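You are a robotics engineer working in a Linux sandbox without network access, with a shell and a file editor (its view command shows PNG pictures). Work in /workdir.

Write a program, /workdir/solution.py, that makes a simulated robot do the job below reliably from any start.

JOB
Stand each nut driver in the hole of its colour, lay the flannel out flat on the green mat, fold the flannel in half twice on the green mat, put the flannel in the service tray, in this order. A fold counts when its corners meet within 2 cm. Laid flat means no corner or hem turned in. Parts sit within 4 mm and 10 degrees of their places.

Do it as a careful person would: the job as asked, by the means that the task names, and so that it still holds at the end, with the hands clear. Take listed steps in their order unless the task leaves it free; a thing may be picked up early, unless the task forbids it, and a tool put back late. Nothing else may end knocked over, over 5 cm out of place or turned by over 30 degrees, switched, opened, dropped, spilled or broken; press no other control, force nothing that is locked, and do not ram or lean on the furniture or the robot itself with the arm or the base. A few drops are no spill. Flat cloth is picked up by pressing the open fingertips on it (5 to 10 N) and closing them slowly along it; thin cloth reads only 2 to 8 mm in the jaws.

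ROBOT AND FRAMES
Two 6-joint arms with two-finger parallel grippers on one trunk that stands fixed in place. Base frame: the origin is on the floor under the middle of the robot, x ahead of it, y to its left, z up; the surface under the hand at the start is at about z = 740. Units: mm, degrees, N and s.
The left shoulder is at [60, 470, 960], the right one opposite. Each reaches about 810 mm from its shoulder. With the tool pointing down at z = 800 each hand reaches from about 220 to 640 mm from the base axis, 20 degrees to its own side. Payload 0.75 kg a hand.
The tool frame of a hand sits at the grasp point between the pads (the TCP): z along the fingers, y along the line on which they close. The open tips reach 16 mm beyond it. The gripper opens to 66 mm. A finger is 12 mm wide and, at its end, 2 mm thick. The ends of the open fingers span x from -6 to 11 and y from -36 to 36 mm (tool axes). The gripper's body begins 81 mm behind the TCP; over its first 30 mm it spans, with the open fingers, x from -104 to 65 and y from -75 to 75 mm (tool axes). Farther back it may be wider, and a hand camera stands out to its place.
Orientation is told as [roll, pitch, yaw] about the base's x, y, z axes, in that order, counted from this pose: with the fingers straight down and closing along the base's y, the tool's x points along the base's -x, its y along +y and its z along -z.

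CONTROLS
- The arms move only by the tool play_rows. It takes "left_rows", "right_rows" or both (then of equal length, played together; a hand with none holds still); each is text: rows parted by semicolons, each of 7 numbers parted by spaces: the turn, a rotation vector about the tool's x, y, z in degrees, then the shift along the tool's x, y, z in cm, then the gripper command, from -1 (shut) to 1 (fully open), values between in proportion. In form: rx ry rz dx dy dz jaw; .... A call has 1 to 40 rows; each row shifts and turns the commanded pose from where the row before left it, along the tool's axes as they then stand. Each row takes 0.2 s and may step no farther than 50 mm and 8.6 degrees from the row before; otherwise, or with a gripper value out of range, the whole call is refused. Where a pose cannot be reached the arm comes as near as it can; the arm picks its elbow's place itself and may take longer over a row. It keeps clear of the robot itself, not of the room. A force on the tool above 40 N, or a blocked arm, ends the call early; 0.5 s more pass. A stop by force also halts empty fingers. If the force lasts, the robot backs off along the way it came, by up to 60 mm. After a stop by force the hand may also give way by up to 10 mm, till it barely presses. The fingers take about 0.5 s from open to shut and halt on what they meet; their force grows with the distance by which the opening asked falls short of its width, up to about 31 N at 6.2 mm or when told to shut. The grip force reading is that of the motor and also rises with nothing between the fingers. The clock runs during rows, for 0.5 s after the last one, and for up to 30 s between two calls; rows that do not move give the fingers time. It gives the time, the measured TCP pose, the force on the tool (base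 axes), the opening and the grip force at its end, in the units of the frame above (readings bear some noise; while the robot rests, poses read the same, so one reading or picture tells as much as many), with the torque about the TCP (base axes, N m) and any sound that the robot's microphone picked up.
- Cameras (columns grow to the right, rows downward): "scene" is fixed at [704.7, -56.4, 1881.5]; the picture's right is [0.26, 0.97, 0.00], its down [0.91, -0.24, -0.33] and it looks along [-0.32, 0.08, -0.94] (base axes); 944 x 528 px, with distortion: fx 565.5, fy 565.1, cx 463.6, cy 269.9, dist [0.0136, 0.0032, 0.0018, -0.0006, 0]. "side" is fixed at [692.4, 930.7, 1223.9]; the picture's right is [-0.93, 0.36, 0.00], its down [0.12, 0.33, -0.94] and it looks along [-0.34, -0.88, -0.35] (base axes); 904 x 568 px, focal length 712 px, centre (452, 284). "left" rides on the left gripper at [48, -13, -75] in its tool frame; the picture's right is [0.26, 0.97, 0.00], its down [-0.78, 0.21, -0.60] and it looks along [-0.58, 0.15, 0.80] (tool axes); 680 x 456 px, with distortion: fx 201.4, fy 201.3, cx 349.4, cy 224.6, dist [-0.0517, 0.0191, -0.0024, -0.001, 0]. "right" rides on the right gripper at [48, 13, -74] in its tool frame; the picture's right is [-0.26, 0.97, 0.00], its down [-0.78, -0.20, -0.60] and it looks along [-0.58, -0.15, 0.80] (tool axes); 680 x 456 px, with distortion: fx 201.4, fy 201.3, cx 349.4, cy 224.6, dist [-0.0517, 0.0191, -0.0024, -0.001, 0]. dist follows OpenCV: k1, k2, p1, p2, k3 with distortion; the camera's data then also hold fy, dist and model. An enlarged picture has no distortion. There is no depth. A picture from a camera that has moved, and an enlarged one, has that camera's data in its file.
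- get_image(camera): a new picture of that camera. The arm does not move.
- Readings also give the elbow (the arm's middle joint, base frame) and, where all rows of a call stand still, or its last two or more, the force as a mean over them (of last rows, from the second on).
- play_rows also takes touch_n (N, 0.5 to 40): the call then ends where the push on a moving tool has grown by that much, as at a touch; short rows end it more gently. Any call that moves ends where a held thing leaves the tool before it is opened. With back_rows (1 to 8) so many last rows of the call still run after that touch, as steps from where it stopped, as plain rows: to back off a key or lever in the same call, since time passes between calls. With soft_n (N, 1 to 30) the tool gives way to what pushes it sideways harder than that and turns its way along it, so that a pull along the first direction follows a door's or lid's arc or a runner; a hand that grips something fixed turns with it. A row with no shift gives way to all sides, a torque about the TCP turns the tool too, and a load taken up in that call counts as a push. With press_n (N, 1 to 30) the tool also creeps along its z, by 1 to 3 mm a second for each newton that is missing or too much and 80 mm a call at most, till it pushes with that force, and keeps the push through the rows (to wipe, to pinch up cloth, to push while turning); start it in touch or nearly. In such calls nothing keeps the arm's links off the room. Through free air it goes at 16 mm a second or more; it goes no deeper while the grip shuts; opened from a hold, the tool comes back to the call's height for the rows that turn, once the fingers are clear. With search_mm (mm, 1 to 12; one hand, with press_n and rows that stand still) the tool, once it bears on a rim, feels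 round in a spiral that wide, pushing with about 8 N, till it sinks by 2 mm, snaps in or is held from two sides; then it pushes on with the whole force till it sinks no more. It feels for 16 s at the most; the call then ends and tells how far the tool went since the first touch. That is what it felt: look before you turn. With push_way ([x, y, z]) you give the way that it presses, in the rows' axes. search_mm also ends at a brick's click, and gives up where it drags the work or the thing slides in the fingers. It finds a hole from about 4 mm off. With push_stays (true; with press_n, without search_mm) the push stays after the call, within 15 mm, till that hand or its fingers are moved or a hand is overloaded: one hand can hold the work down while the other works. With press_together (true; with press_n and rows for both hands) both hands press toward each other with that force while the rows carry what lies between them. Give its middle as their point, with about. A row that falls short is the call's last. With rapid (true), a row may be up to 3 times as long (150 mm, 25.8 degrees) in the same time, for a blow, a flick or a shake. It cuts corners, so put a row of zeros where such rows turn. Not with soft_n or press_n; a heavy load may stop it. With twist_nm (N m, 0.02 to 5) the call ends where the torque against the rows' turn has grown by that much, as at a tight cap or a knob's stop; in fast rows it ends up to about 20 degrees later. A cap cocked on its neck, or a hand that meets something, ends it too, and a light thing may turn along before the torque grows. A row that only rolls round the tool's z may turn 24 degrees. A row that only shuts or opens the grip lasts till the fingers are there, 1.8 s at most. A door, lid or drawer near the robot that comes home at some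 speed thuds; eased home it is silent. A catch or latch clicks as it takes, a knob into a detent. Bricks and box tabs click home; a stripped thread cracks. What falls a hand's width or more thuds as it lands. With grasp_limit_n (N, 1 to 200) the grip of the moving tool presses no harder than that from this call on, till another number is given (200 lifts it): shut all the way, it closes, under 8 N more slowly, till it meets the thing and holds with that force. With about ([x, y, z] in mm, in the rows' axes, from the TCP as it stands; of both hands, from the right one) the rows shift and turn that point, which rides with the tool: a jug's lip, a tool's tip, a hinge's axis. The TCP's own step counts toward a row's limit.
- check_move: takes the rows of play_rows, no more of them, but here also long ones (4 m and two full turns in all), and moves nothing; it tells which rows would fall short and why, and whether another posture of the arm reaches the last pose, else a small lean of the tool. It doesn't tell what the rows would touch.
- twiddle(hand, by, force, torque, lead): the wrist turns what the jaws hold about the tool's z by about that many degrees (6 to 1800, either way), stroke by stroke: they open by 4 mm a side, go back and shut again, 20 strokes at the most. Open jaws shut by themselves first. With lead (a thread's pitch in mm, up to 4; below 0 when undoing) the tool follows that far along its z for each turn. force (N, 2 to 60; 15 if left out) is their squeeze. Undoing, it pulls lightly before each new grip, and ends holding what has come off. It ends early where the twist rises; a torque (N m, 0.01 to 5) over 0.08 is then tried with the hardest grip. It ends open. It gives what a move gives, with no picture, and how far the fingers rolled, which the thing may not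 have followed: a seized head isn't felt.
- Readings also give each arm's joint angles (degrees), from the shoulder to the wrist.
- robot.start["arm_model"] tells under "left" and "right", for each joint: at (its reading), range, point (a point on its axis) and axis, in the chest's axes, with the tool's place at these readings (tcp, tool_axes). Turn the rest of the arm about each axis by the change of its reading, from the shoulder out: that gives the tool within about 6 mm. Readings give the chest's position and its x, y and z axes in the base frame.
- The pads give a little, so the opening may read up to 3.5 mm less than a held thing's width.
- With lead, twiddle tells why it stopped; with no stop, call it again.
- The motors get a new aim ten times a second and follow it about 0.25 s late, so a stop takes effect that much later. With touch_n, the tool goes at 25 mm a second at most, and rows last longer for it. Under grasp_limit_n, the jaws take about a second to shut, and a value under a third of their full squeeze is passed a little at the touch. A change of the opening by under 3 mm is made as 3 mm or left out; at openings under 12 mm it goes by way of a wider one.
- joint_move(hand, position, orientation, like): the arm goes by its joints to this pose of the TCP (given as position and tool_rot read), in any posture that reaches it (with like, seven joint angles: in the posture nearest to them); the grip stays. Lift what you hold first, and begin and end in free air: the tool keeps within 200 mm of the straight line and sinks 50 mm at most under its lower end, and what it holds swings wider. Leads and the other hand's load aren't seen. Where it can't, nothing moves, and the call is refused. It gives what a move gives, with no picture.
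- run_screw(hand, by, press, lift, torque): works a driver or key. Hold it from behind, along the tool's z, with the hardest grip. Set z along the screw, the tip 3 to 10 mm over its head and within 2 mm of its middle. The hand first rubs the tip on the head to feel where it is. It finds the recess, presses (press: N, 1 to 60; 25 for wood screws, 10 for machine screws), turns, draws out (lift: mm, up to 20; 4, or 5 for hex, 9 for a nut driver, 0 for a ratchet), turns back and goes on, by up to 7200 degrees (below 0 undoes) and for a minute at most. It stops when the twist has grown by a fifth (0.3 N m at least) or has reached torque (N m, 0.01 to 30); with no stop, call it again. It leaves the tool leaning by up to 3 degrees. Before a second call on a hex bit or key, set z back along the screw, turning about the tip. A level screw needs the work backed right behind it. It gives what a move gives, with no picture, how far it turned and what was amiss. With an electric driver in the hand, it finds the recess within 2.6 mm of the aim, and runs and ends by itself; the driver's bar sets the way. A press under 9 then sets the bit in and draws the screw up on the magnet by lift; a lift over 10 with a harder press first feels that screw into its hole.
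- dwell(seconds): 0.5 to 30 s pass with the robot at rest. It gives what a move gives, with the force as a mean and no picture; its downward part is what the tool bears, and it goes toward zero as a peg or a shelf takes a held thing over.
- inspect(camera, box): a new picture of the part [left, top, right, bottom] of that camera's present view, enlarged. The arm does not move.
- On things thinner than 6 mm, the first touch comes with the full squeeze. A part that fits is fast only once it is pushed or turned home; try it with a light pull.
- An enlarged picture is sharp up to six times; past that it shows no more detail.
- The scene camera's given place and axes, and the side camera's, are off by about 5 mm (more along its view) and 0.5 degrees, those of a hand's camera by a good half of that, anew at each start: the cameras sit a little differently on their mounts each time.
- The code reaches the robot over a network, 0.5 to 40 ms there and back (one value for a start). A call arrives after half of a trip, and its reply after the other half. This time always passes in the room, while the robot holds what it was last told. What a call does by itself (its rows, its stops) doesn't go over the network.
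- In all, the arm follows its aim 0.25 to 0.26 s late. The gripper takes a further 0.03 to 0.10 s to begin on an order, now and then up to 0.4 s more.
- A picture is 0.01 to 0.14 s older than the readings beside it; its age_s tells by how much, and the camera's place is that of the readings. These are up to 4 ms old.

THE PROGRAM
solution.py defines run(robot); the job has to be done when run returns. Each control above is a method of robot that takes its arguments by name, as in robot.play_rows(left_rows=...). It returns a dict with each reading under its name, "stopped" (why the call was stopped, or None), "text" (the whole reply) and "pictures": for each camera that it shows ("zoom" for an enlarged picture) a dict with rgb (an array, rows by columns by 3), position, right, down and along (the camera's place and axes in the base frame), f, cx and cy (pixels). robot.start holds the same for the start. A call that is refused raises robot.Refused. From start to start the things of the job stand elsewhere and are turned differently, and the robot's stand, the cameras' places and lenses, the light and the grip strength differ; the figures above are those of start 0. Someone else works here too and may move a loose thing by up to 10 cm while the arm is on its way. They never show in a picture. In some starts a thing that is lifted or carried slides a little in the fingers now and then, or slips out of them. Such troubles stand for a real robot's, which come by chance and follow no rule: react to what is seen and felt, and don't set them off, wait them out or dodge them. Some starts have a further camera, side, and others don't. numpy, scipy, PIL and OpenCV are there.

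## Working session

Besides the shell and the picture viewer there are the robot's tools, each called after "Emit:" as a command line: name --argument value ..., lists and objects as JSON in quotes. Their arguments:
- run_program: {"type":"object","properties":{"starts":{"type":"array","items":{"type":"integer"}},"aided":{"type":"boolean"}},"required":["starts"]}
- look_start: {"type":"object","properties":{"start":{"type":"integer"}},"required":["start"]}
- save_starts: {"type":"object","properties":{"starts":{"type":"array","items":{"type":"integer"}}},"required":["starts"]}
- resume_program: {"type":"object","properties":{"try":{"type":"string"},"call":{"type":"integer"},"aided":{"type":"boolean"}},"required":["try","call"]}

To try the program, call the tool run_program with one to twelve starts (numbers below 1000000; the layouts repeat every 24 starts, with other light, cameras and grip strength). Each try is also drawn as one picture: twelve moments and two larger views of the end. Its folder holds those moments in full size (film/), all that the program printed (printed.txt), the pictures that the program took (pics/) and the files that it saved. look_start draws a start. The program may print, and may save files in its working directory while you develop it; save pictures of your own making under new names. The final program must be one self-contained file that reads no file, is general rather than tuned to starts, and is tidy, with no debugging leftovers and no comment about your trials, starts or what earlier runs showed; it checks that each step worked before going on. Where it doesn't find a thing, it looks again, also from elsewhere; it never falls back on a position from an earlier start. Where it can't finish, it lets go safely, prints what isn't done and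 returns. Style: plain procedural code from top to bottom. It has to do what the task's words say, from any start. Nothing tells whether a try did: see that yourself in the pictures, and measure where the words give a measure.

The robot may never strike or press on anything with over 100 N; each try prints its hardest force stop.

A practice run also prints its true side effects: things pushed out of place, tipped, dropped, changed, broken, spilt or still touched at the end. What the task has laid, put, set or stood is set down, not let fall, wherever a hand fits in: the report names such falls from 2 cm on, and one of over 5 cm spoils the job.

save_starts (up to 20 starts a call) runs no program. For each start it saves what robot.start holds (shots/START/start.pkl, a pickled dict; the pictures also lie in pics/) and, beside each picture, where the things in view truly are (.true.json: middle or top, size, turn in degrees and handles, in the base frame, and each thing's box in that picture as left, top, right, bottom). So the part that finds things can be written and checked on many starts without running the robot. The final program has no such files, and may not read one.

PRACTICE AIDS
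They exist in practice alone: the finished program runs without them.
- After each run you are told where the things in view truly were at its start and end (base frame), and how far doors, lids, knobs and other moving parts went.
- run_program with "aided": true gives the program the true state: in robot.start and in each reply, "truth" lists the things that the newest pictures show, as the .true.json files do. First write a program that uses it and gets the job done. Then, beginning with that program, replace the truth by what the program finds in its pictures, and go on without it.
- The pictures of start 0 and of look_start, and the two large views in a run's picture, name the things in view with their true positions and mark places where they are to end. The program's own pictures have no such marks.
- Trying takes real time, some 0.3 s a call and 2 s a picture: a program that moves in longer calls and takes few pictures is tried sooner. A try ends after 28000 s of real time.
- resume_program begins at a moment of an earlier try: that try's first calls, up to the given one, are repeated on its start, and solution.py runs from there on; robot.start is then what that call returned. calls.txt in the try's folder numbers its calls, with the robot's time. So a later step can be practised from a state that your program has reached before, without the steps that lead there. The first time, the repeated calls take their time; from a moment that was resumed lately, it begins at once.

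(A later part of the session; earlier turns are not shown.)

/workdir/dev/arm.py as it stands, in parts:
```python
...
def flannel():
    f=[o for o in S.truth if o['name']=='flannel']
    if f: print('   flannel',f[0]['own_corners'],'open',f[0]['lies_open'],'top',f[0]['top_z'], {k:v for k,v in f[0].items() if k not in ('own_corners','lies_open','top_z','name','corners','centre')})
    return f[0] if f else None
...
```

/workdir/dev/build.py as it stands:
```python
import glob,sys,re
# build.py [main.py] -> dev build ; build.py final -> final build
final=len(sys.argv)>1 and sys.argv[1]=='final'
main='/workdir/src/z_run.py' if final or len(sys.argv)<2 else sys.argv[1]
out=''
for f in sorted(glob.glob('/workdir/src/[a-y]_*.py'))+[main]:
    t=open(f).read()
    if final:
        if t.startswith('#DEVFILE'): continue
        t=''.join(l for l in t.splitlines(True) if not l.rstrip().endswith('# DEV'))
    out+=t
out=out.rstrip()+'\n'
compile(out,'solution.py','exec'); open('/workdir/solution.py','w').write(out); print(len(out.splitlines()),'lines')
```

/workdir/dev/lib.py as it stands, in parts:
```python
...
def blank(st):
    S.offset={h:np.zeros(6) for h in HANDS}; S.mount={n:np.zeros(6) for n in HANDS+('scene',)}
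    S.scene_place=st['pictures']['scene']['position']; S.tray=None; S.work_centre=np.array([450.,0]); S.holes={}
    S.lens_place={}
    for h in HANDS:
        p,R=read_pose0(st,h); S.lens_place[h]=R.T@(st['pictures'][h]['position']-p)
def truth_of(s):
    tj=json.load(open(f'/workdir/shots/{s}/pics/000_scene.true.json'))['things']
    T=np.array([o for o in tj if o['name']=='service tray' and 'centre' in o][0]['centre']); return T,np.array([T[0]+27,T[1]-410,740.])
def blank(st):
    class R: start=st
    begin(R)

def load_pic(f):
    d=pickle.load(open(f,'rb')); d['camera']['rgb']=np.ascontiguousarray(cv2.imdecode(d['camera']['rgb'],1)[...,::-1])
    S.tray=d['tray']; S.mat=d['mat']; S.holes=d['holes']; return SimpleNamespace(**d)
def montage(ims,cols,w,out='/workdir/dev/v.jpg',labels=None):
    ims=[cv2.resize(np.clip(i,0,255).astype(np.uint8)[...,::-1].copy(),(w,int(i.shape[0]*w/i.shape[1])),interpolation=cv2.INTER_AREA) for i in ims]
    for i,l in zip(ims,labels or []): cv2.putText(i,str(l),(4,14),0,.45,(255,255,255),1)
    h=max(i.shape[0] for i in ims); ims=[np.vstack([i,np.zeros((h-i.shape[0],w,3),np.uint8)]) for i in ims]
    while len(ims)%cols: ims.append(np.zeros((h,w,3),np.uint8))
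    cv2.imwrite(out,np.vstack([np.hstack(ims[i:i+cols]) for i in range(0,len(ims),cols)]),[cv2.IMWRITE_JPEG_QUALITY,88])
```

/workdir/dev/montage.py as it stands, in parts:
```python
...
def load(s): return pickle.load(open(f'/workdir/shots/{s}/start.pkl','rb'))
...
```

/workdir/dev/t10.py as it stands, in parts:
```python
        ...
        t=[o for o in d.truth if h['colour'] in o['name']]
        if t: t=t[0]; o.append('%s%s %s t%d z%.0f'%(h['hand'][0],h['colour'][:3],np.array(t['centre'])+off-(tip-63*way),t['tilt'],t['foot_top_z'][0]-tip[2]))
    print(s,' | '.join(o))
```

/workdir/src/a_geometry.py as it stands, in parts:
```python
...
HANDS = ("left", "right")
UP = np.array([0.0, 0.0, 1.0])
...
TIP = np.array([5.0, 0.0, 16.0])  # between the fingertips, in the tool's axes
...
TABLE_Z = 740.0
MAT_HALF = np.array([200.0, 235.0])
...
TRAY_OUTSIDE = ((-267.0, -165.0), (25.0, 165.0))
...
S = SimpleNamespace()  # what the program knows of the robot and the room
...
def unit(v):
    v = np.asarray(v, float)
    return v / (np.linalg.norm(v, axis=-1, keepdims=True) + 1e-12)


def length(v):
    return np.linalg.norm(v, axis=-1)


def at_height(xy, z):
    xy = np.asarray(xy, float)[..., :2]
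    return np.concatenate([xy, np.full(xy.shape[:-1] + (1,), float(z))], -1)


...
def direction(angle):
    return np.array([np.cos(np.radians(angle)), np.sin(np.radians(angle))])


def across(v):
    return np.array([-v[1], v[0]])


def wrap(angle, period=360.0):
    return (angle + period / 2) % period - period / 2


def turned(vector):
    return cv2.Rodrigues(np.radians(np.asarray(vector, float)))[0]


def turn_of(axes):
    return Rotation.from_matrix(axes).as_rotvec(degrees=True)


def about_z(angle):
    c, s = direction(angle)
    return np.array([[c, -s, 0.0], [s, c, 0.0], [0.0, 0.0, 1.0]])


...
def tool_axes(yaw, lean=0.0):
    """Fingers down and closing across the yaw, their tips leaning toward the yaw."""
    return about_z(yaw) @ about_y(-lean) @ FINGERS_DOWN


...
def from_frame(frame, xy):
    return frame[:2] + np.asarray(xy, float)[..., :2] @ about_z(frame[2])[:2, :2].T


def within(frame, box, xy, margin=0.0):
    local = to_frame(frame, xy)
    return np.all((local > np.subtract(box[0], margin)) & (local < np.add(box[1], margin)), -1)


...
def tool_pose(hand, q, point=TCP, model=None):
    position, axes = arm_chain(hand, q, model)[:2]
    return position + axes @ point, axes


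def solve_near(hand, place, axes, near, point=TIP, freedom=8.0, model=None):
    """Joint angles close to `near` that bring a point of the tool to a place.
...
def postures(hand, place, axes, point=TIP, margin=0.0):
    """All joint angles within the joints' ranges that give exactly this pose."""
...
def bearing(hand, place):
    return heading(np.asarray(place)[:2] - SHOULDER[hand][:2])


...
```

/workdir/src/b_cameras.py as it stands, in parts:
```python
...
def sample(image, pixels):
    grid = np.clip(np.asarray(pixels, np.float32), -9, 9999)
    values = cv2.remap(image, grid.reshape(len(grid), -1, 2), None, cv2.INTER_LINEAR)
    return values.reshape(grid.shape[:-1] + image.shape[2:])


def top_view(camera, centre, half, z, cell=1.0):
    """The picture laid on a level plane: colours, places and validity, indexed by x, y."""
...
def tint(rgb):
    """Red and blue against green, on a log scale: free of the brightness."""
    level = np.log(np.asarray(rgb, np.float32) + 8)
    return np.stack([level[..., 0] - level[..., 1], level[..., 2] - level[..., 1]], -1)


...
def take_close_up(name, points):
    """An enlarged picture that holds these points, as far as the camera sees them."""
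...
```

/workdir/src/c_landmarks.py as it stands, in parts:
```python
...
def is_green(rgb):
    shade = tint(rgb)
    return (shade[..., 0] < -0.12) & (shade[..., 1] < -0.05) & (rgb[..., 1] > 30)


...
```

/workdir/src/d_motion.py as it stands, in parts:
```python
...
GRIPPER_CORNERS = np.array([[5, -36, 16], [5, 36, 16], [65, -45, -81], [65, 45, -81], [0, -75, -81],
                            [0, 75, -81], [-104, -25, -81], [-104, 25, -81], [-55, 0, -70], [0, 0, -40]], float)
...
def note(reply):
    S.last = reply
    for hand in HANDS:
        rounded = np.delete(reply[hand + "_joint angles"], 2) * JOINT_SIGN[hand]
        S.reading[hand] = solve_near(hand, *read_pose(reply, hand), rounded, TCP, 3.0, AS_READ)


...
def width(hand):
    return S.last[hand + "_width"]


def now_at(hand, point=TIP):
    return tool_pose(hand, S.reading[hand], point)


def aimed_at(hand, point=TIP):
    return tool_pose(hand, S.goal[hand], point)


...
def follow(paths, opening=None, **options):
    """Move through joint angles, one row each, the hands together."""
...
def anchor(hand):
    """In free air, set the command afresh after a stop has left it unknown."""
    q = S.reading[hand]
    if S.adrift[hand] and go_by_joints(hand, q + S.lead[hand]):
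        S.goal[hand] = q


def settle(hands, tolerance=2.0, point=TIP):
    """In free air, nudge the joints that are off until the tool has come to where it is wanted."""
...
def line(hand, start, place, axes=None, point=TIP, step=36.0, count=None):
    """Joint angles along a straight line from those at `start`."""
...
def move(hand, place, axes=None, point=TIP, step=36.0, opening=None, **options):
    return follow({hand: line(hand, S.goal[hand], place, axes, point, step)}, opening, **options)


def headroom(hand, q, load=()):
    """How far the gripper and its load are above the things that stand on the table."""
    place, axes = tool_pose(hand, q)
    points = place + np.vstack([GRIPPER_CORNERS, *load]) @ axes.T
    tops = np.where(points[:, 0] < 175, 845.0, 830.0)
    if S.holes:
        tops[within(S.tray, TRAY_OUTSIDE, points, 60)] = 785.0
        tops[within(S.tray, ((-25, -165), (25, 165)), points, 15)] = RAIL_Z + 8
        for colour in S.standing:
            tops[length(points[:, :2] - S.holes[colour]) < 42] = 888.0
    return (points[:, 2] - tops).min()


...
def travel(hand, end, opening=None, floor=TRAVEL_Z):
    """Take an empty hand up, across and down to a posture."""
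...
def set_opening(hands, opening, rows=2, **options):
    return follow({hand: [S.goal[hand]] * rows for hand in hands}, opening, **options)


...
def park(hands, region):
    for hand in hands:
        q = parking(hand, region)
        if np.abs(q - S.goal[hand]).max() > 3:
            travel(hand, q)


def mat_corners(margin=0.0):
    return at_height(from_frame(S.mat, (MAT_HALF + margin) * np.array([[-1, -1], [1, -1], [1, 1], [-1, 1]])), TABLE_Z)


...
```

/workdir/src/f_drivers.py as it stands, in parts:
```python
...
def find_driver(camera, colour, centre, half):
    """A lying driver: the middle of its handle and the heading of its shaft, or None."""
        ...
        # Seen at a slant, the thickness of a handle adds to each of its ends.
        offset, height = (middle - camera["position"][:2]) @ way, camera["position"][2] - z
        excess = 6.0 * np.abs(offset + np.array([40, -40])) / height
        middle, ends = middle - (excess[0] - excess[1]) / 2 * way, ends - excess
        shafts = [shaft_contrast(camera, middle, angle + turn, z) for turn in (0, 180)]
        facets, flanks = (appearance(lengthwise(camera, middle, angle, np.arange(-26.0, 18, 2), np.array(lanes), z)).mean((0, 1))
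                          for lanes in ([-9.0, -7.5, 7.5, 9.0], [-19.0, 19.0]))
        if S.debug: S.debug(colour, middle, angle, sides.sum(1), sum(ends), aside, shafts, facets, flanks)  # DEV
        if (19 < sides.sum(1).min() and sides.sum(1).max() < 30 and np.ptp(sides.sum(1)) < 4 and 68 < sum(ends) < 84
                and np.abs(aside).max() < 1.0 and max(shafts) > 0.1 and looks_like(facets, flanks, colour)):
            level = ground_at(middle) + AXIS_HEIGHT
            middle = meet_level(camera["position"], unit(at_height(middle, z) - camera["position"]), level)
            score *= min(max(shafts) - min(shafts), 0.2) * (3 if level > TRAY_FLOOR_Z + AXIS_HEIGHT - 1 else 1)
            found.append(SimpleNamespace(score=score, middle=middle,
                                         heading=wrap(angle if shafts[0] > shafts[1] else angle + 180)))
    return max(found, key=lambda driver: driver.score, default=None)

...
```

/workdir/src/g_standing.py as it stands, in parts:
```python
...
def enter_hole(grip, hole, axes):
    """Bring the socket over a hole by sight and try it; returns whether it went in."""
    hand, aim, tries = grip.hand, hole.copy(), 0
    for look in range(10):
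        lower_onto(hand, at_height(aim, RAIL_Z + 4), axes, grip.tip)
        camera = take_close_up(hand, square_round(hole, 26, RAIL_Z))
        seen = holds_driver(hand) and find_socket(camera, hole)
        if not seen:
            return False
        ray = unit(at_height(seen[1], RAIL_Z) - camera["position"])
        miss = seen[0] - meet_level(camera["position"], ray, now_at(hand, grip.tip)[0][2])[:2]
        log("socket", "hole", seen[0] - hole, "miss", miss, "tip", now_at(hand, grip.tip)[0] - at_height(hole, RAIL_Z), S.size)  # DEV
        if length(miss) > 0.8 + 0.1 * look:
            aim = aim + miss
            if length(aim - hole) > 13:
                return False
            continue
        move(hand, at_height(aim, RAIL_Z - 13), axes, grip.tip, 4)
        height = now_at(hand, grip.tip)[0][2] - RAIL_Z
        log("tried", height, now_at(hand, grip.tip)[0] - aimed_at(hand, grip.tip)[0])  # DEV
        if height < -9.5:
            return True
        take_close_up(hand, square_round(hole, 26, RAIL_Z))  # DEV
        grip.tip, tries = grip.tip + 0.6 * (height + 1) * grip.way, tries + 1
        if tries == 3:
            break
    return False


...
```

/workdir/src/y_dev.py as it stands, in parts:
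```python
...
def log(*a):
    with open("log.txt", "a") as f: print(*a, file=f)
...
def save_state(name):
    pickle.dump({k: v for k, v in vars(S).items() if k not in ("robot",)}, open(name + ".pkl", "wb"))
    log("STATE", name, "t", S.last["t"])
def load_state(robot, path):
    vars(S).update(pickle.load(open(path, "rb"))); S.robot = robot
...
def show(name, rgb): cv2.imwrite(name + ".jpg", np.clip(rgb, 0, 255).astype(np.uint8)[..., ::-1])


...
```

```bash
cd /workdir; for s in 0 3 5 14 18 20; do echo "== $s"; sed -n '/STATE surveyed/,$p' runs/011_start$s/log.txt | grep -E '^(socket|tried|deep|FAILED|joint move)|fell short|^look.*None$' | sed -e 's/^socket hole .* miss \(\[[^]]*\]\).*/\1/' -e 's/^tried \(-*[0-9]*\.[0-9]\).*/T\1/' -e 's/^deep \[[^]]*\] /D/' -e 's/^look \([a-z]*\).*/no-\1/' -e 's/.*fell short/SHORT/' | tr '\n' ' ' | sed -e 's/  */ /g' -e 's/\[ /[/g'; echo; done
cat > dev/t7.py <<'EOF'
exec(open('/workdir/dev/lib.py').read())
np.set_printoptions(precision=2)
def dbg(colour, middle, angle, w, l, aside, shafts, facets, flanks):
    if length(middle-ex)<15: print('   ',middle.round(1),'%.1f'%angle,w,'%.1f'%l,aside,np.array(shafts),facets,flanks)
S.debug=dbg; ims=[]
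for s in [5,14,0]:
    for f in sorted(glob.glob(f'runs/011_start{s}/c003*')):
        d=load_pic(f); ex=from_frame(S.tray,[-166,-23]); print(f[5:], find_driver(d.camera,'black',ex,40) is not None); ims.append(top_view(d.camera,ex+[20,0],(90,60),756,0.4)[0])
montage(ims,3,300)
EOF
python3 dev/t7.py
```

```text
== 0
[-1.1 0.2] [1.1 -1.7] [-0.3 0.5] T-13.8 D[0.1 1. -1.8] [-1.2 0.4] [0.9 -0.4] [-0.2 0.4] T-13.7 D[-0.3 1.1 -2. ] [-1.7 -0.1] [1. -1.] [1.5 0. ] [-0.6 0.2] T-13.3 D[-1.8 0.4 -1.3] [-2.1 -1.6] [0.4 -1. ] [0.4 -0.4] T-13.4 D[-0.6 1.3 -1.3] [-3. -2.1] [2.1 -0.5] [-0.3 -0.1] T-13.7 D[-1.2 1.7 -1.6] [-2.1 0.9] [2.5 -1.7] [0.6 1. ] [-0.3 -0.4] T-13.1 D[-1.6 -1.2 -0.5] 
== 3
[1.4 3.3] [0.3 0.8] T-15.2 D[-1.2 -0.7 -1.8] [1.7 1. ] [0. 0.1] T-15.3 D[-2. 1.7 -3.3] [1.9 1.4] [-0.3 0. ] T-16.1 D[-2.8 1.8 -3.5] [1.9 -0.3] [-0.5 -0.1] T-15.2 D[-1.2 0.5 -2.2] [1.7 -0. ] [-0.3 -0.5] T-16.9 D[-2.1 0.3 -2.4] [2.9 2. ] [-2.2 -2.2] [1.1 0.7] [-0.3 -0.1] T-16.3 D[-0.9 3.3 -2.4] 
== 5
no-black no-black no-black [-0.7 1.5] [-1.8 -0. ] [0.9 -0.6] [-1.9 0.8] [0.5 0.3] T-15.6 D[-0.4 -0.8 -2. ] [-1.5 1.1] [1. -0.1] [-1.2 -1.3] [0.6 0.5] T-15.5 D[-0.5 1. -2.3] [-3. -0.6] [0. 1.] [-0.1 -0.6] T-14.9 D[-0.4 0.3 -1.2] [-0.6 -1.9] [0.4 0.1] T-13.5 D[-0.2 2.3 -1.3] [-0.5 2.1] [0. -0.6] T-13.6 D[-1.4 -0. -1.1] no-black no-black no-black no-black no-black no-black no-black no-black no-black no-black no-black no-black no-black no-black 
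== 14
no-black no-black no-black SHORT no-black [-1.7 2.3] [0.7 2.2] [-0.4 -0.6] T-10.9 D[-0.9 -2.3 1.6] [-2.7 4.8] [-0. 0.6] T-13.6 D[-0.3 -2.7 -1.3] [-0.4 -2.5] [0.3 -0. ] T-14.9 D[2.3 4.9 -1.3] SHORT joint move refused it found no way there; nothing moved [-0.5 -0. ] T-13.9 D[-1. 1. -0.7] [-2.6 2. ] [1.7 -1.8] [-0.8 -0.4] T-14.0 D[-1.4 1.7 -0.3] no-black SHORT no-black SHORT no-black SHORT no-black no-black SHORT no-black SHORT SHORT no-black SHORT no-black SHORT no-black SHORT no-black SHORT no-black SHORT SHORT no-black no-black no-black SHORT no-black SHORT no-black SHORT 
== 18
[-2.8 0.8] [-1.4 0.2] [0.1 0. ] T-18.7 D[1.2 0.1 -1.3] [-0.2 -3.5] [-1.7 1.7] [2.6 -2.2] [-1.2 2.4] [-0.4 0.2] T-18.5 D[-0. 2.6 -3.8] [1.5 -2.1] [-2.4 -0.3] [0.6 -0.1] T-15.5 D[0.8 0.9 -2.2] [-0.6 -3.8] [-3.7 0.7] [2. 1.1] [-0.2 -1.1] [0.3 0.4] T-14.6 D[-0.5 -0.7 -1.8] [3.2 -4.4] [-3.2 3.1] [-0.4 -0.7] T-15.4 D[-0.4 1.2 -1.5] [2.2 -1. ] [-2.2 1. ] [-0.4 -0.1] T-14.4 D[0.6 0.3 -0.7] 
== 20
[-1.2 -3.3] [-0.6 4.1] [3.5 -2.3] [-1.3 2.8] [-0.1 -0.5] T-17.5 D[-1.9 -1. -3. ] [-1.7 -0.4] [-1.5 3.8] [0.9 -2.1] [0.3 0.2] T-15.4 D[-0.8 -0.6 -2.7] [0.5 1.3] [-3. 0.3] [1.4 0.9] [-1.2 0.3] [-0.2 0.1] T-15.2 D[-0.4 -0.6 -0.9] [-1.9 -2. ] [-0.9 1.1] [1.9 -0.2] [-1.1 0.4] [-0.5 0.5] T-14.2 D[1.1 -1.4 -0.8] [-2.4 0.5] [0.1 0.3] T-13.6 D[-0.9 -1.4 0.6] [-2.1 0.4] [1.2 0.4] [0.8 0.4] T-13.7 D[-1.1 -0.8 -1. ] 
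    [466.9 205.7] -2.8 [18.69 22.41] 73.4 [-0.08 -0.02] [0.21 0.02] [ 0.22 -0.17  1.57] [ 0.27 -0.26  1.93]
011_start5/c003_left.pkl False
    [316.  407.1] -1.7 [18.47 23.06] 76.9 [ 0.04 -0.04] [0.22 0.02] [ 0.19 -0.2   1.51] [ 0.26 -0.26  1.89]
011_start14/c003_left.pkl False
    [367.6 257.8] -2.2 [19.45 23.18] 76.4 [-0.03 -0.03] [0.21 0.01] [ 0.19 -0.15  1.51] [ 0.26 -0.26  1.86]
011_start0/c003_left.pkl True
```

View /workdir/dev/v.jpg

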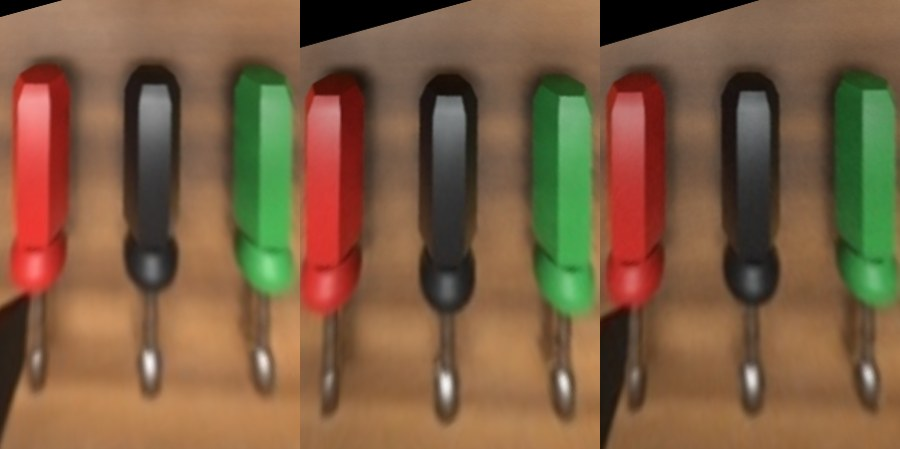

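```bash
cd /workdir; python3 - <<'EOF'
def sub(f,a,b):
    t=open(f).read(); assert t.count(a)==1,(f,a,t.count(a)); open(f,'w').write(t.replace(a,b))
f='src/f_drivers.py'
sub(f,'(19 < sides.sum(1).min() and sides.sum(1).max() < 30 and np.ptp(sides.sum(1)) < 4 and','(16 < sides.sum(1).min() and 20.5 < sides.sum(1).max() < 30 and np.ptp(sides.sum(1)) < 6.5 and')
sub('src/g_standing.py','aim = aim + miss','aim = aim + 0.85 * miss')
EOF
cat > dev/t15.py <<'EOF'
exec(open('/workdir/dev/lib.py').read())
np.set_printoptions(precision=2)
ims=[];lab=[]
for s in range(24):
    st=pickle.load(open(f'shots/{s}/start.pkl','rb')); blank(st); T,M=truth_of(s); c=st['pictures']['scene']
    v,pl,ok=top_view(c,M,(290,320),743,2.0); ims.append(v); lab.append(s)
    t=tint(v); y=(t[...,1]<-0.55)&(t[...,0]>-0.05)&(np.abs(pl-M[:2])<190).all(-1); w=(pl[...,0]>M[0]+225)&(np.abs(pl[...,1]-M[1])<200)&ok; g=is_green(v)
    tr=(np.abs(pl-[T[0]-20,T[1]-150])<[100,10]).all(-1)
    if s%2==0: print(s,'cloth',np.percentile(t[y],[3,50,97],axis=0).T.ravel(),'wood',np.percentile(t[w],[1,50,99],axis=0).T.ravel() if w.any() else None,'mat',np.median(t[g],0))
montage(ims,6,290,labels=lab)
EOF
python3 dev/t15.py
```

```text
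0 cloth [ 0.09  0.15  0.43 -0.94 -0.8  -0.57] wood [ 0.1   0.11  0.14 -0.28 -0.24 -0.22] mat [-0.4  -0.26]
2 cloth [ 0.1   0.2   0.52 -0.97 -0.84 -0.57] wood [ 0.15  0.17  0.19 -0.32 -0.29 -0.27] mat [-0.34 -0.3 ]
4 cloth [ 0.13  0.21  0.6  -0.95 -0.83 -0.57] wood [ 0.17  0.18  0.2  -0.3  -0.27 -0.25] mat [-0.33 -0.28]
6 cloth [ 0.09  0.13  0.28 -0.9  -0.8  -0.57] wood [ 0.1   0.11  0.13 -0.27 -0.24 -0.22] mat [-0.44 -0.26]
8 cloth [-0.    0.07  0.51 -0.9  -0.8  -0.57] wood [ 0.13  0.14  0.16 -0.27 -0.23 -0.21] mat [-0.36 -0.24]
10 cloth [ 0.12  0.22  0.43 -0.98 -0.77 -0.56] wood [ 0.17  0.19  0.22 -0.32 -0.27 -0.24] mat [-0.34 -0.29]
12 cloth [ 0.12  0.22  0.53 -1.1  -0.94 -0.59] wood [ 0.18  0.19  0.22 -0.39 -0.36 -0.33] mat [-0.32 -0.37]
14 cloth [ 0.13  0.21  0.5  -0.99 -0.84 -0.57] wood [ 0.16  0.18  0.2  -0.29 -0.26 -0.24] mat [-0.33 -0.28]
16 cloth [ 0.11  0.15  0.31 -0.9  -0.84 -0.58] wood [ 0.11  0.12  0.14 -0.27 -0.24 -0.21] mat [-0.4  -0.24]
18 cloth [ 0.12  0.16  0.31 -0.93 -0.74 -0.56] wood [ 0.14  0.16  0.2  -0.29 -0.24 -0.21] mat [-0.35 -0.27]
20 cloth [ 0.08  0.2   0.54 -1.01 -0.84 -0.59] wood [ 0.16  0.17  0.19 -0.34 -0.32 -0.3 ] mat [-0.33 -0.32]
22 cloth [ 0.12  0.23  0.59 -1.   -0.82 -0.57] wood [ 0.19  0.2   0.22 -0.35 -0.32 -0.3 ] mat [-0.3  -0.32]
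```

View /workdir/dev/v.jpg

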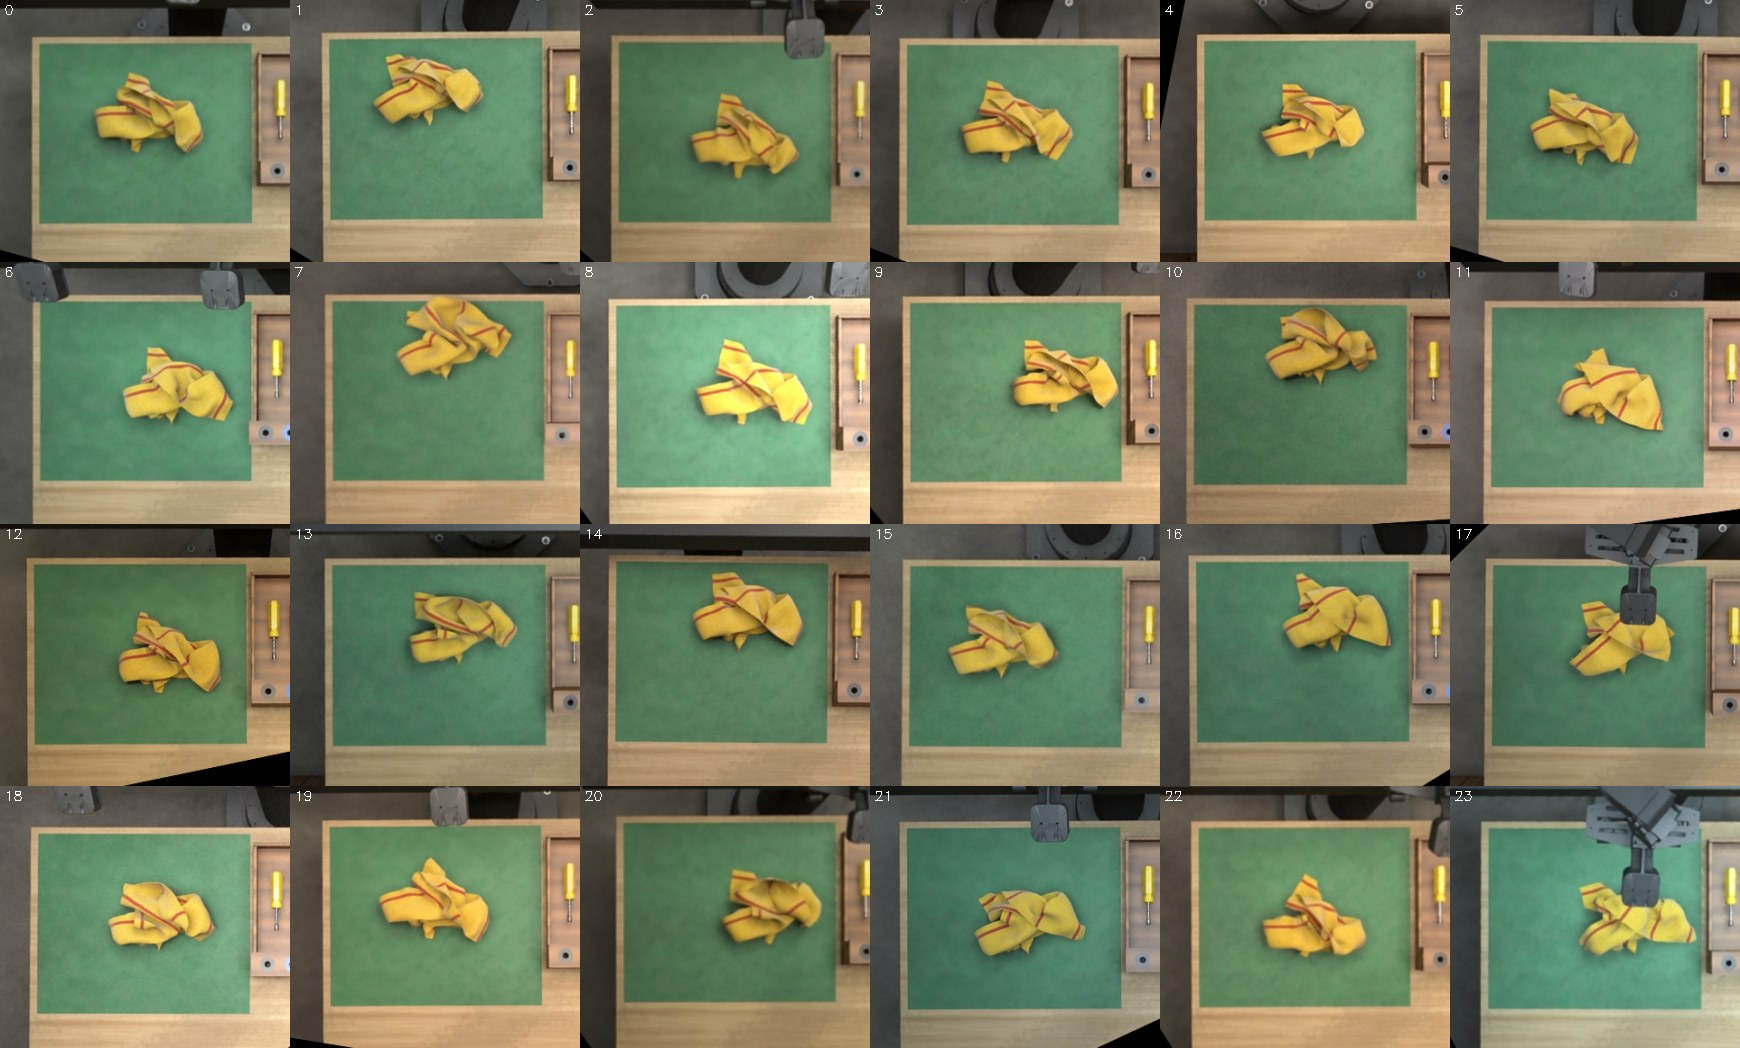

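```bash
cd /workdir; python3 - <<'EOF'
def sub(f,a,b):
    t=open(f).read(); assert t.count(a)==1,(f,a,t.count(a)); open(f,'w').write(t.replace(a,b))
f='src/d_motion.py'
sub(f,'''def headroom(hand, q, load=()):
    """How far the gripper and its load are above the things that stand on the table."""
    place, axes = tool_pose(hand, q)
    points = place + np.vstack([GRIPPER_CORNERS, *load]) @ axes.T
    tops = np.where(points[:, 0] < 175, 845.0, 830.0)
    if S.holes:
        tops[within(S.tray, TRAY_OUTSIDE, points, 60)] = 785.0
''','''def headroom(hand, q, load=(), ground=830.0):
    """How far the gripper and its load are above the ground and the things that stand on it."""
    place, axes = tool_pose(hand, q)
    points = place + np.vstack([GRIPPER_CORNERS, *load]) @ axes.T
    tops = np.where(points[:, 0] < 165, 845.0, ground)
    if S.holes:
        tops[within(S.tray, TRAY_OUTSIDE, points, 60 if ground > 785 else 5)] = 778.0
''')
EOF
cat > src/h_cloth_sight.py <<'EOF'
# ---------------------------------------------------------------- seeing the flannel

LONG_SIDE, SHORT_SIDE, CLOTH_CELL = 380.0, 300.0, 1.5


def cloth_in(camera, centre, half, z):
    """The flannel in a top view: its mask, its outline and where its red stripes are, or None."""
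    view, places, valid = top_view(camera, centre, half, z, CLOTH_CELL)
    warmth = (view[..., 0] - view[..., 2]) / (view.sum(-1) + 20)
    on_mat = within(S.mat, (-MAT_HALF, MAT_HALF), places, -4)
    in_tray = within(S.tray, TRAY_OUTSIDE, places, 12)
    yellow = (view[..., 1] - view[..., 2]) / (view.sum(-1) + 20)
    sure = valid & (warmth > 0.18) & (yellow > 0.15)
    if sure.sum() < 500:
        return None
    usual, usual_yellow = np.median(warmth[sure]), np.median(yellow[sure])
    stripes = (warmth > 0.9 * usual) & (tint(view)[..., 0] > np.median(tint(view)[sure, 0]) + 0.28)
    mask = np.where(on_mat, warmth > 0.45 * usual, (yellow > 0.68 * usual_yellow) & (warmth > 0.7 * usual)
                    | stripes & ~in_tray) & valid
    mask = cv2.morphologyEx(mask.astype(np.uint8), cv2.MORPH_OPEN, np.ones((3, 3), np.uint8))
    mask = cv2.morphologyEx(mask, cv2.MORPH_CLOSE, cv2.getStructuringElement(cv2.MORPH_ELLIPSE, (7, 7)))
    contour = max(cv2.findContours(mask, cv2.RETR_EXTERNAL, cv2.CHAIN_APPROX_NONE)[0], key=cv2.contourArea, default=None)
    if contour is None or cv2.contourArea(contour) * CLOTH_CELL ** 2 < 6000:
        return None
    mask = cv2.drawContours(np.zeros_like(mask), [contour], 0, 1, -1)
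    outline = ndimage.gaussian_filter1d(places[contour[:, 0, 1], contour[:, 0, 0]], 1.0, 0, mode="wrap")
    cloth = SimpleNamespace(view=view, origin=places[0, 0], mask=mask, outline=evenly(outline, 2.0),
                            depth=cv2.distanceTransform(mask, cv2.DIST_L2, 5) * CLOTH_CELL - CLOTH_CELL / 2,
                            stripes=(stripes & (mask > 0)).astype(np.float32),
                            share=mask.sum() * CLOTH_CELL ** 2 / (LONG_SIDE * SHORT_SIDE), middle=places[mask > 0].mean(0))
    cloth.corners = sharp_corners(cloth.outline)
    return cloth


def value_at(cloth, layer, places):
    places = np.asarray(places, float)
    cells = ((places[..., :2] - cloth.origin) / CLOTH_CELL)[..., ::-1]
    return sample(layer, cells.reshape(-1, 1, 2)).reshape(places.shape[:-1])


def evenly(outline, step):
    """A closed outline with its points evenly spaced, going anticlockwise."""
    closed = np.vstack([outline, outline[:1]])
    if np.sum(closed[:-1, 0] * closed[1:, 1] - closed[1:, 0] * closed[:-1, 1]) < 0:
        closed = closed[::-1]
    run = np.r_[0, np.cumsum(length(np.diff(closed, axis=0)))]
    return np.stack([np.interp(np.arange(0, run[-1], step), run, closed[:, i]) for i in (0, 1)], -1)


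def sharp_corners(outline):
    """The points of an outline that jut out, each with its angle and its way into the cloth."""
    ahead, behind = (unit(np.roll(outline, shift, 0) - outline) for shift in (-15, 15))
    angles = np.degrees(np.arctan2(ahead[:, 0] * behind[:, 1] - ahead[:, 1] * behind[:, 0], np.sum(ahead * behind, 1))) % 360
    peaks = np.flatnonzero((angles == ndimage.minimum_filter1d(angles, 21, mode="wrap")) & (angles < 145))
    return [SimpleNamespace(place=outline[i], angle=angles[i], inward=unit(ahead[i] + behind[i])) for i in peaks]


def look_at_cloth(hands=HANDS):
    """Move these hands out of the way and look at the mat from above."""
    park(hands, mat_corners(10))
    cloth = cloth_in(take_close_up("scene", mat_corners(70)), S.mat[:2], MAT_HALF + 110, TABLE_Z + 3)
    describe(cloth)  # DEV
    return cloth


EOF
cat > src/i_cloth_moves.py <<'EOF'
# ---------------------------------------------------------------- handling the flannel

PINCH_OPENING = 34.0


def reaching(hand, place, twist):
    """The posture at a place with the fingers leaning outward no more than is needed, or None."""
    for lean in range(0, 100, 2):
        axes = tool_axes(bearing(hand, place), lean) @ about_z(-twist)
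        for q in postures(hand, place, axes, TIP, 1):
            if q[2] > 36 and abs(q[3]) < 90:
                return q
    return None


def twist_of(hand, q):
    """How far the hand is turned about its fingers from the plane of its arm."""
    place, axes = tool_pose(hand, q, TIP)
    side = at_height(across(direction(bearing(hand, place))), 0)
    return np.degrees(np.arctan2(side @ -axes[:, 0], side @ axes[:, 1]))


def glide(routes, twists=None, step=26.0, **options):
    """Take the fingertips of these hands together through their places, leaning as the reach needs."""
    routes = {hand: np.array([aimed_at(hand)[0], *places]) for hand, places in routes.items()}
    run = np.r_[0, np.cumsum(np.max([length(np.diff(places, axis=0)) for places in routes.values()], 0) + 1e-6)]
    marks = np.linspace(0, run[-1], int(run[-1] / step) + 2)[1:]
    paths = {}
    for hand, places in routes.items():
        q, first = S.goal[hand], twist_of(hand, S.goal[hand])
        last, paths[hand] = (twists or {}).get(hand, first), []
        for mark in marks:
            place = np.array([np.interp(mark, run, places[:, i]) for i in range(3)])
            twist = np.clip(first + (last - first) * mark / run[-1], -160, 160)
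            ideal = reaching(hand, place, twist)
            axes = tool_pose(hand, q)[1]
            turn = np.zeros(3) if ideal is None else turn_of(axes.T @ tool_pose(hand, ideal)[1])
            q = solve_near(hand, place, axes @ turned(turn * min(1.0, 14.0 / (length(turn) + 1e-9))), q)
            paths[hand].append(q)
    return follow(paths, **options)


def plan_pinch(hand, cloth, target, closing=None, twist=0.0, opening=PINCH_OPENING, inset=4.0):
    """Where and how both fingers can press on the cloth nearest to a target; None if out of reach."""
    grid = target + np.stack(np.mgrid[-60:61:2, -60:61:2], -1).reshape(-1, 2)
    feet = np.array([[x, y] for x in (-5, 5) for y in (-opening / 2 - 1.5, opening / 2 + 1.5)])
    plans = []
    for turn in np.arange(-120, 121, 7.5):
        yaw = bearing(hand, target) + turn
        room = value_at(cloth, cloth.depth, grid[:, None] + from_frame(np.array([0, 0, yaw]), feet)).min(1)
        if room.max() < inset:
            continue
        spot = grid[np.argmin(length(grid - target) + 1000 * (room < inset))]
        for lean in range(0, 50, 4):
            lean = lean if abs(turn) <= 90 else -lean
            options = [q for q in postures(hand, at_height(spot, TABLE_Z - 6), tool_axes(yaw, lean), TIP, 1)
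                       if q[2] > 34 and abs(q[3]) < 100 and headroom(hand, q, ground=TABLE_Z - 20) > 0]
            if options:
                cost = length(spot - target) + 0.25 * abs(lean) + 0.04 * abs(turn - twist)
                cost += 0 if closing is None else 0.3 * abs(wrap(yaw + 90 - closing, 180))
                plans.append(SimpleNamespace(cost=cost, hand=hand, spot=spot, yaw=yaw, lean=lean, opening=opening,
                                             posture=options[0]))
                break
    return min(plans, key=lambda plan: plan.cost, default=None)


def holds_cloth(hand):
    return 0.7 < width(hand) < 25 and S.opening[hand] == 0


def pinch(plan, top=TABLE_Z + 15, force=7.0):
    """Press the open fingertips on the cloth and close them along it; returns whether they hold it."""
    hand, axes = plan.hand, tool_axes(plan.yaw, plan.lean)
    above = line(hand, plan.posture, at_height(plan.spot, top + 20))[-1]
    travel(hand, above, plan.opening, top + 70)
    settle([hand], 2.0)
    move(hand, at_height(plan.spot, TABLE_Z - 3), axes, step=5, touch_n=5)
    down = list(-axes[2])
    set_opening([hand], plan.opening * np.array([1, 1, 1, 0.85, 0.7, 0.55, 0.4, 0.25, 0.1, 0, 0]), 11, press_n=force, push_way=down)
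    log("pinch", plan.spot, "yaw %.0f lean %.0f" % (plan.yaw, plan.lean), "at", now_at(hand)[0])  # DEV
    set_opening([hand], 0.0, 1)
    move(hand, aimed_at(hand)[0] + 22 * UP, step=8)
    anchor(hand)
    return holds_cloth(hand)


def let_go(hands):
    """Open the fingers where they are and draw them up out of the cloth."""
    set_opening(hands, 30.0)
    follow({hand: line(hand, S.goal[hand], aimed_at(hand)[0] + 60 * UP, step=15) for hand in hands})


EOF
cat >> src/y_dev.py <<'EOF'


def describe(cloth):
    t = [o for o in (S.truth or []) if o["name"] == "flannel" and "own_corners" in o]
    if t: log("TRUTH", np.array(t[0]["own_corners"]).astype(int).tolist(), {k: v for k, v in t[0].items() if k in ("lies_open", "top_z", "foot_top_z", "folds")})
    if cloth is None: return log("no cloth")
    log("cloth share %.2f" % cloth.share, [(*c.place.round().astype(int).tolist(), int(c.angle)) for c in cloth.corners])
    im = cloth.view.copy(); cell = lambda p: tuple(int(round(v)) for v in ((np.asarray(p)[:2] - cloth.origin) / CLOTH_CELL)[::-1])
    for p in cloth.outline[::2]: cv2.circle(im, cell(p), 0, (255, 0, 255), -1)
    for c in cloth.corners: cv2.circle(im, cell(c.place), 4, (255, 255, 255), 1)
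    for k, p in enumerate(t[0]["own_corners"] if t else []): cv2.putText(im, str(k), tuple(np.add(cell(p), (-4, 4)).tolist()), 0, 0.45, (0, 0, 255), 2)
    show("v%03d" % S.count, im)
def snap(name="side"):
    try: show("s%03d_%.0f_%s" % (S.count, S.last["t"], name), S.robot.get_image(camera=name)["pictures"][name]["rgb"])
    except Exception as e: log("snap", e)
def true_corners():
    return np.array([o for o in S.truth if o["name"] == "flannel" and "own_corners" in o][0]["own_corners"], float)
EOF
cat > dev/c1.py <<'EOF'
def run(robot):
    load_state(robot, "/workdir/runs/011_start0/stood.pkl"); note(robot.start)
    cloth = look_at_cloth()
    c = min(cloth.corners, key=lambda c: c.place[0])
    plan = plan_pinch("right", cloth, c.place)
    log(pinch(plan, 800))
    spot = from_frame(S.mat, [-110, 190]); end = from_frame(S.mat, [130, -200])
    glide({"right": [at_height(plan.spot, 900), at_height(spot, 1230)]}); snap()
    glide({"right": [at_height(spot + 0.15 * (end - spot), 1170), at_height(spot + 0.9 * (end - spot), 820), at_height(end, 770)]}); snap()
    cloth = look_at_cloth(["left"])
    save_state("kite")
    P = aimed_at("right")[0][:2]
    c = max(cloth.corners, key=lambda c: length(c.place - P))
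    plan = plan_pinch("left", cloth, c.place)
    log(pinch(plan))
    span = length(plan.spot - P); log("span", span)
    at = lambda x, h, s=span: {"left": at_height(from_frame(S.mat, [x, s / 2]), TABLE_Z + h), "right": at_height(from_frame(S.mat, [x, -s / 2]), TABLE_Z + h)}
    route = lambda *ps: {h: [p[h] for p in ps] for h in HANDS}
    glide(route({h: aimed_at(h)[0] + 150 * UP for h in HANDS}, at(60, 330), at(150, 310))); snap()
    glide(route(at(90, 270), at(-110, 70), at(-160, 15)), {"left": 30, "right": -30}); snap()
    let_go(HANDS)
    cloth = look_at_cloth()
    save_state("diag")
EOF
python3 dev/build.py dev/c1.py; grep STATE runs/011_start0/log.txt; tail -3 runs/011_start0/calls.txt
```

```text
1498 lines
STATE surveyed t 62.5
STATE stood t 277.9
171 271.0 s play_rows
172 277.9 s play_rows
173 277.9 s inspect
```

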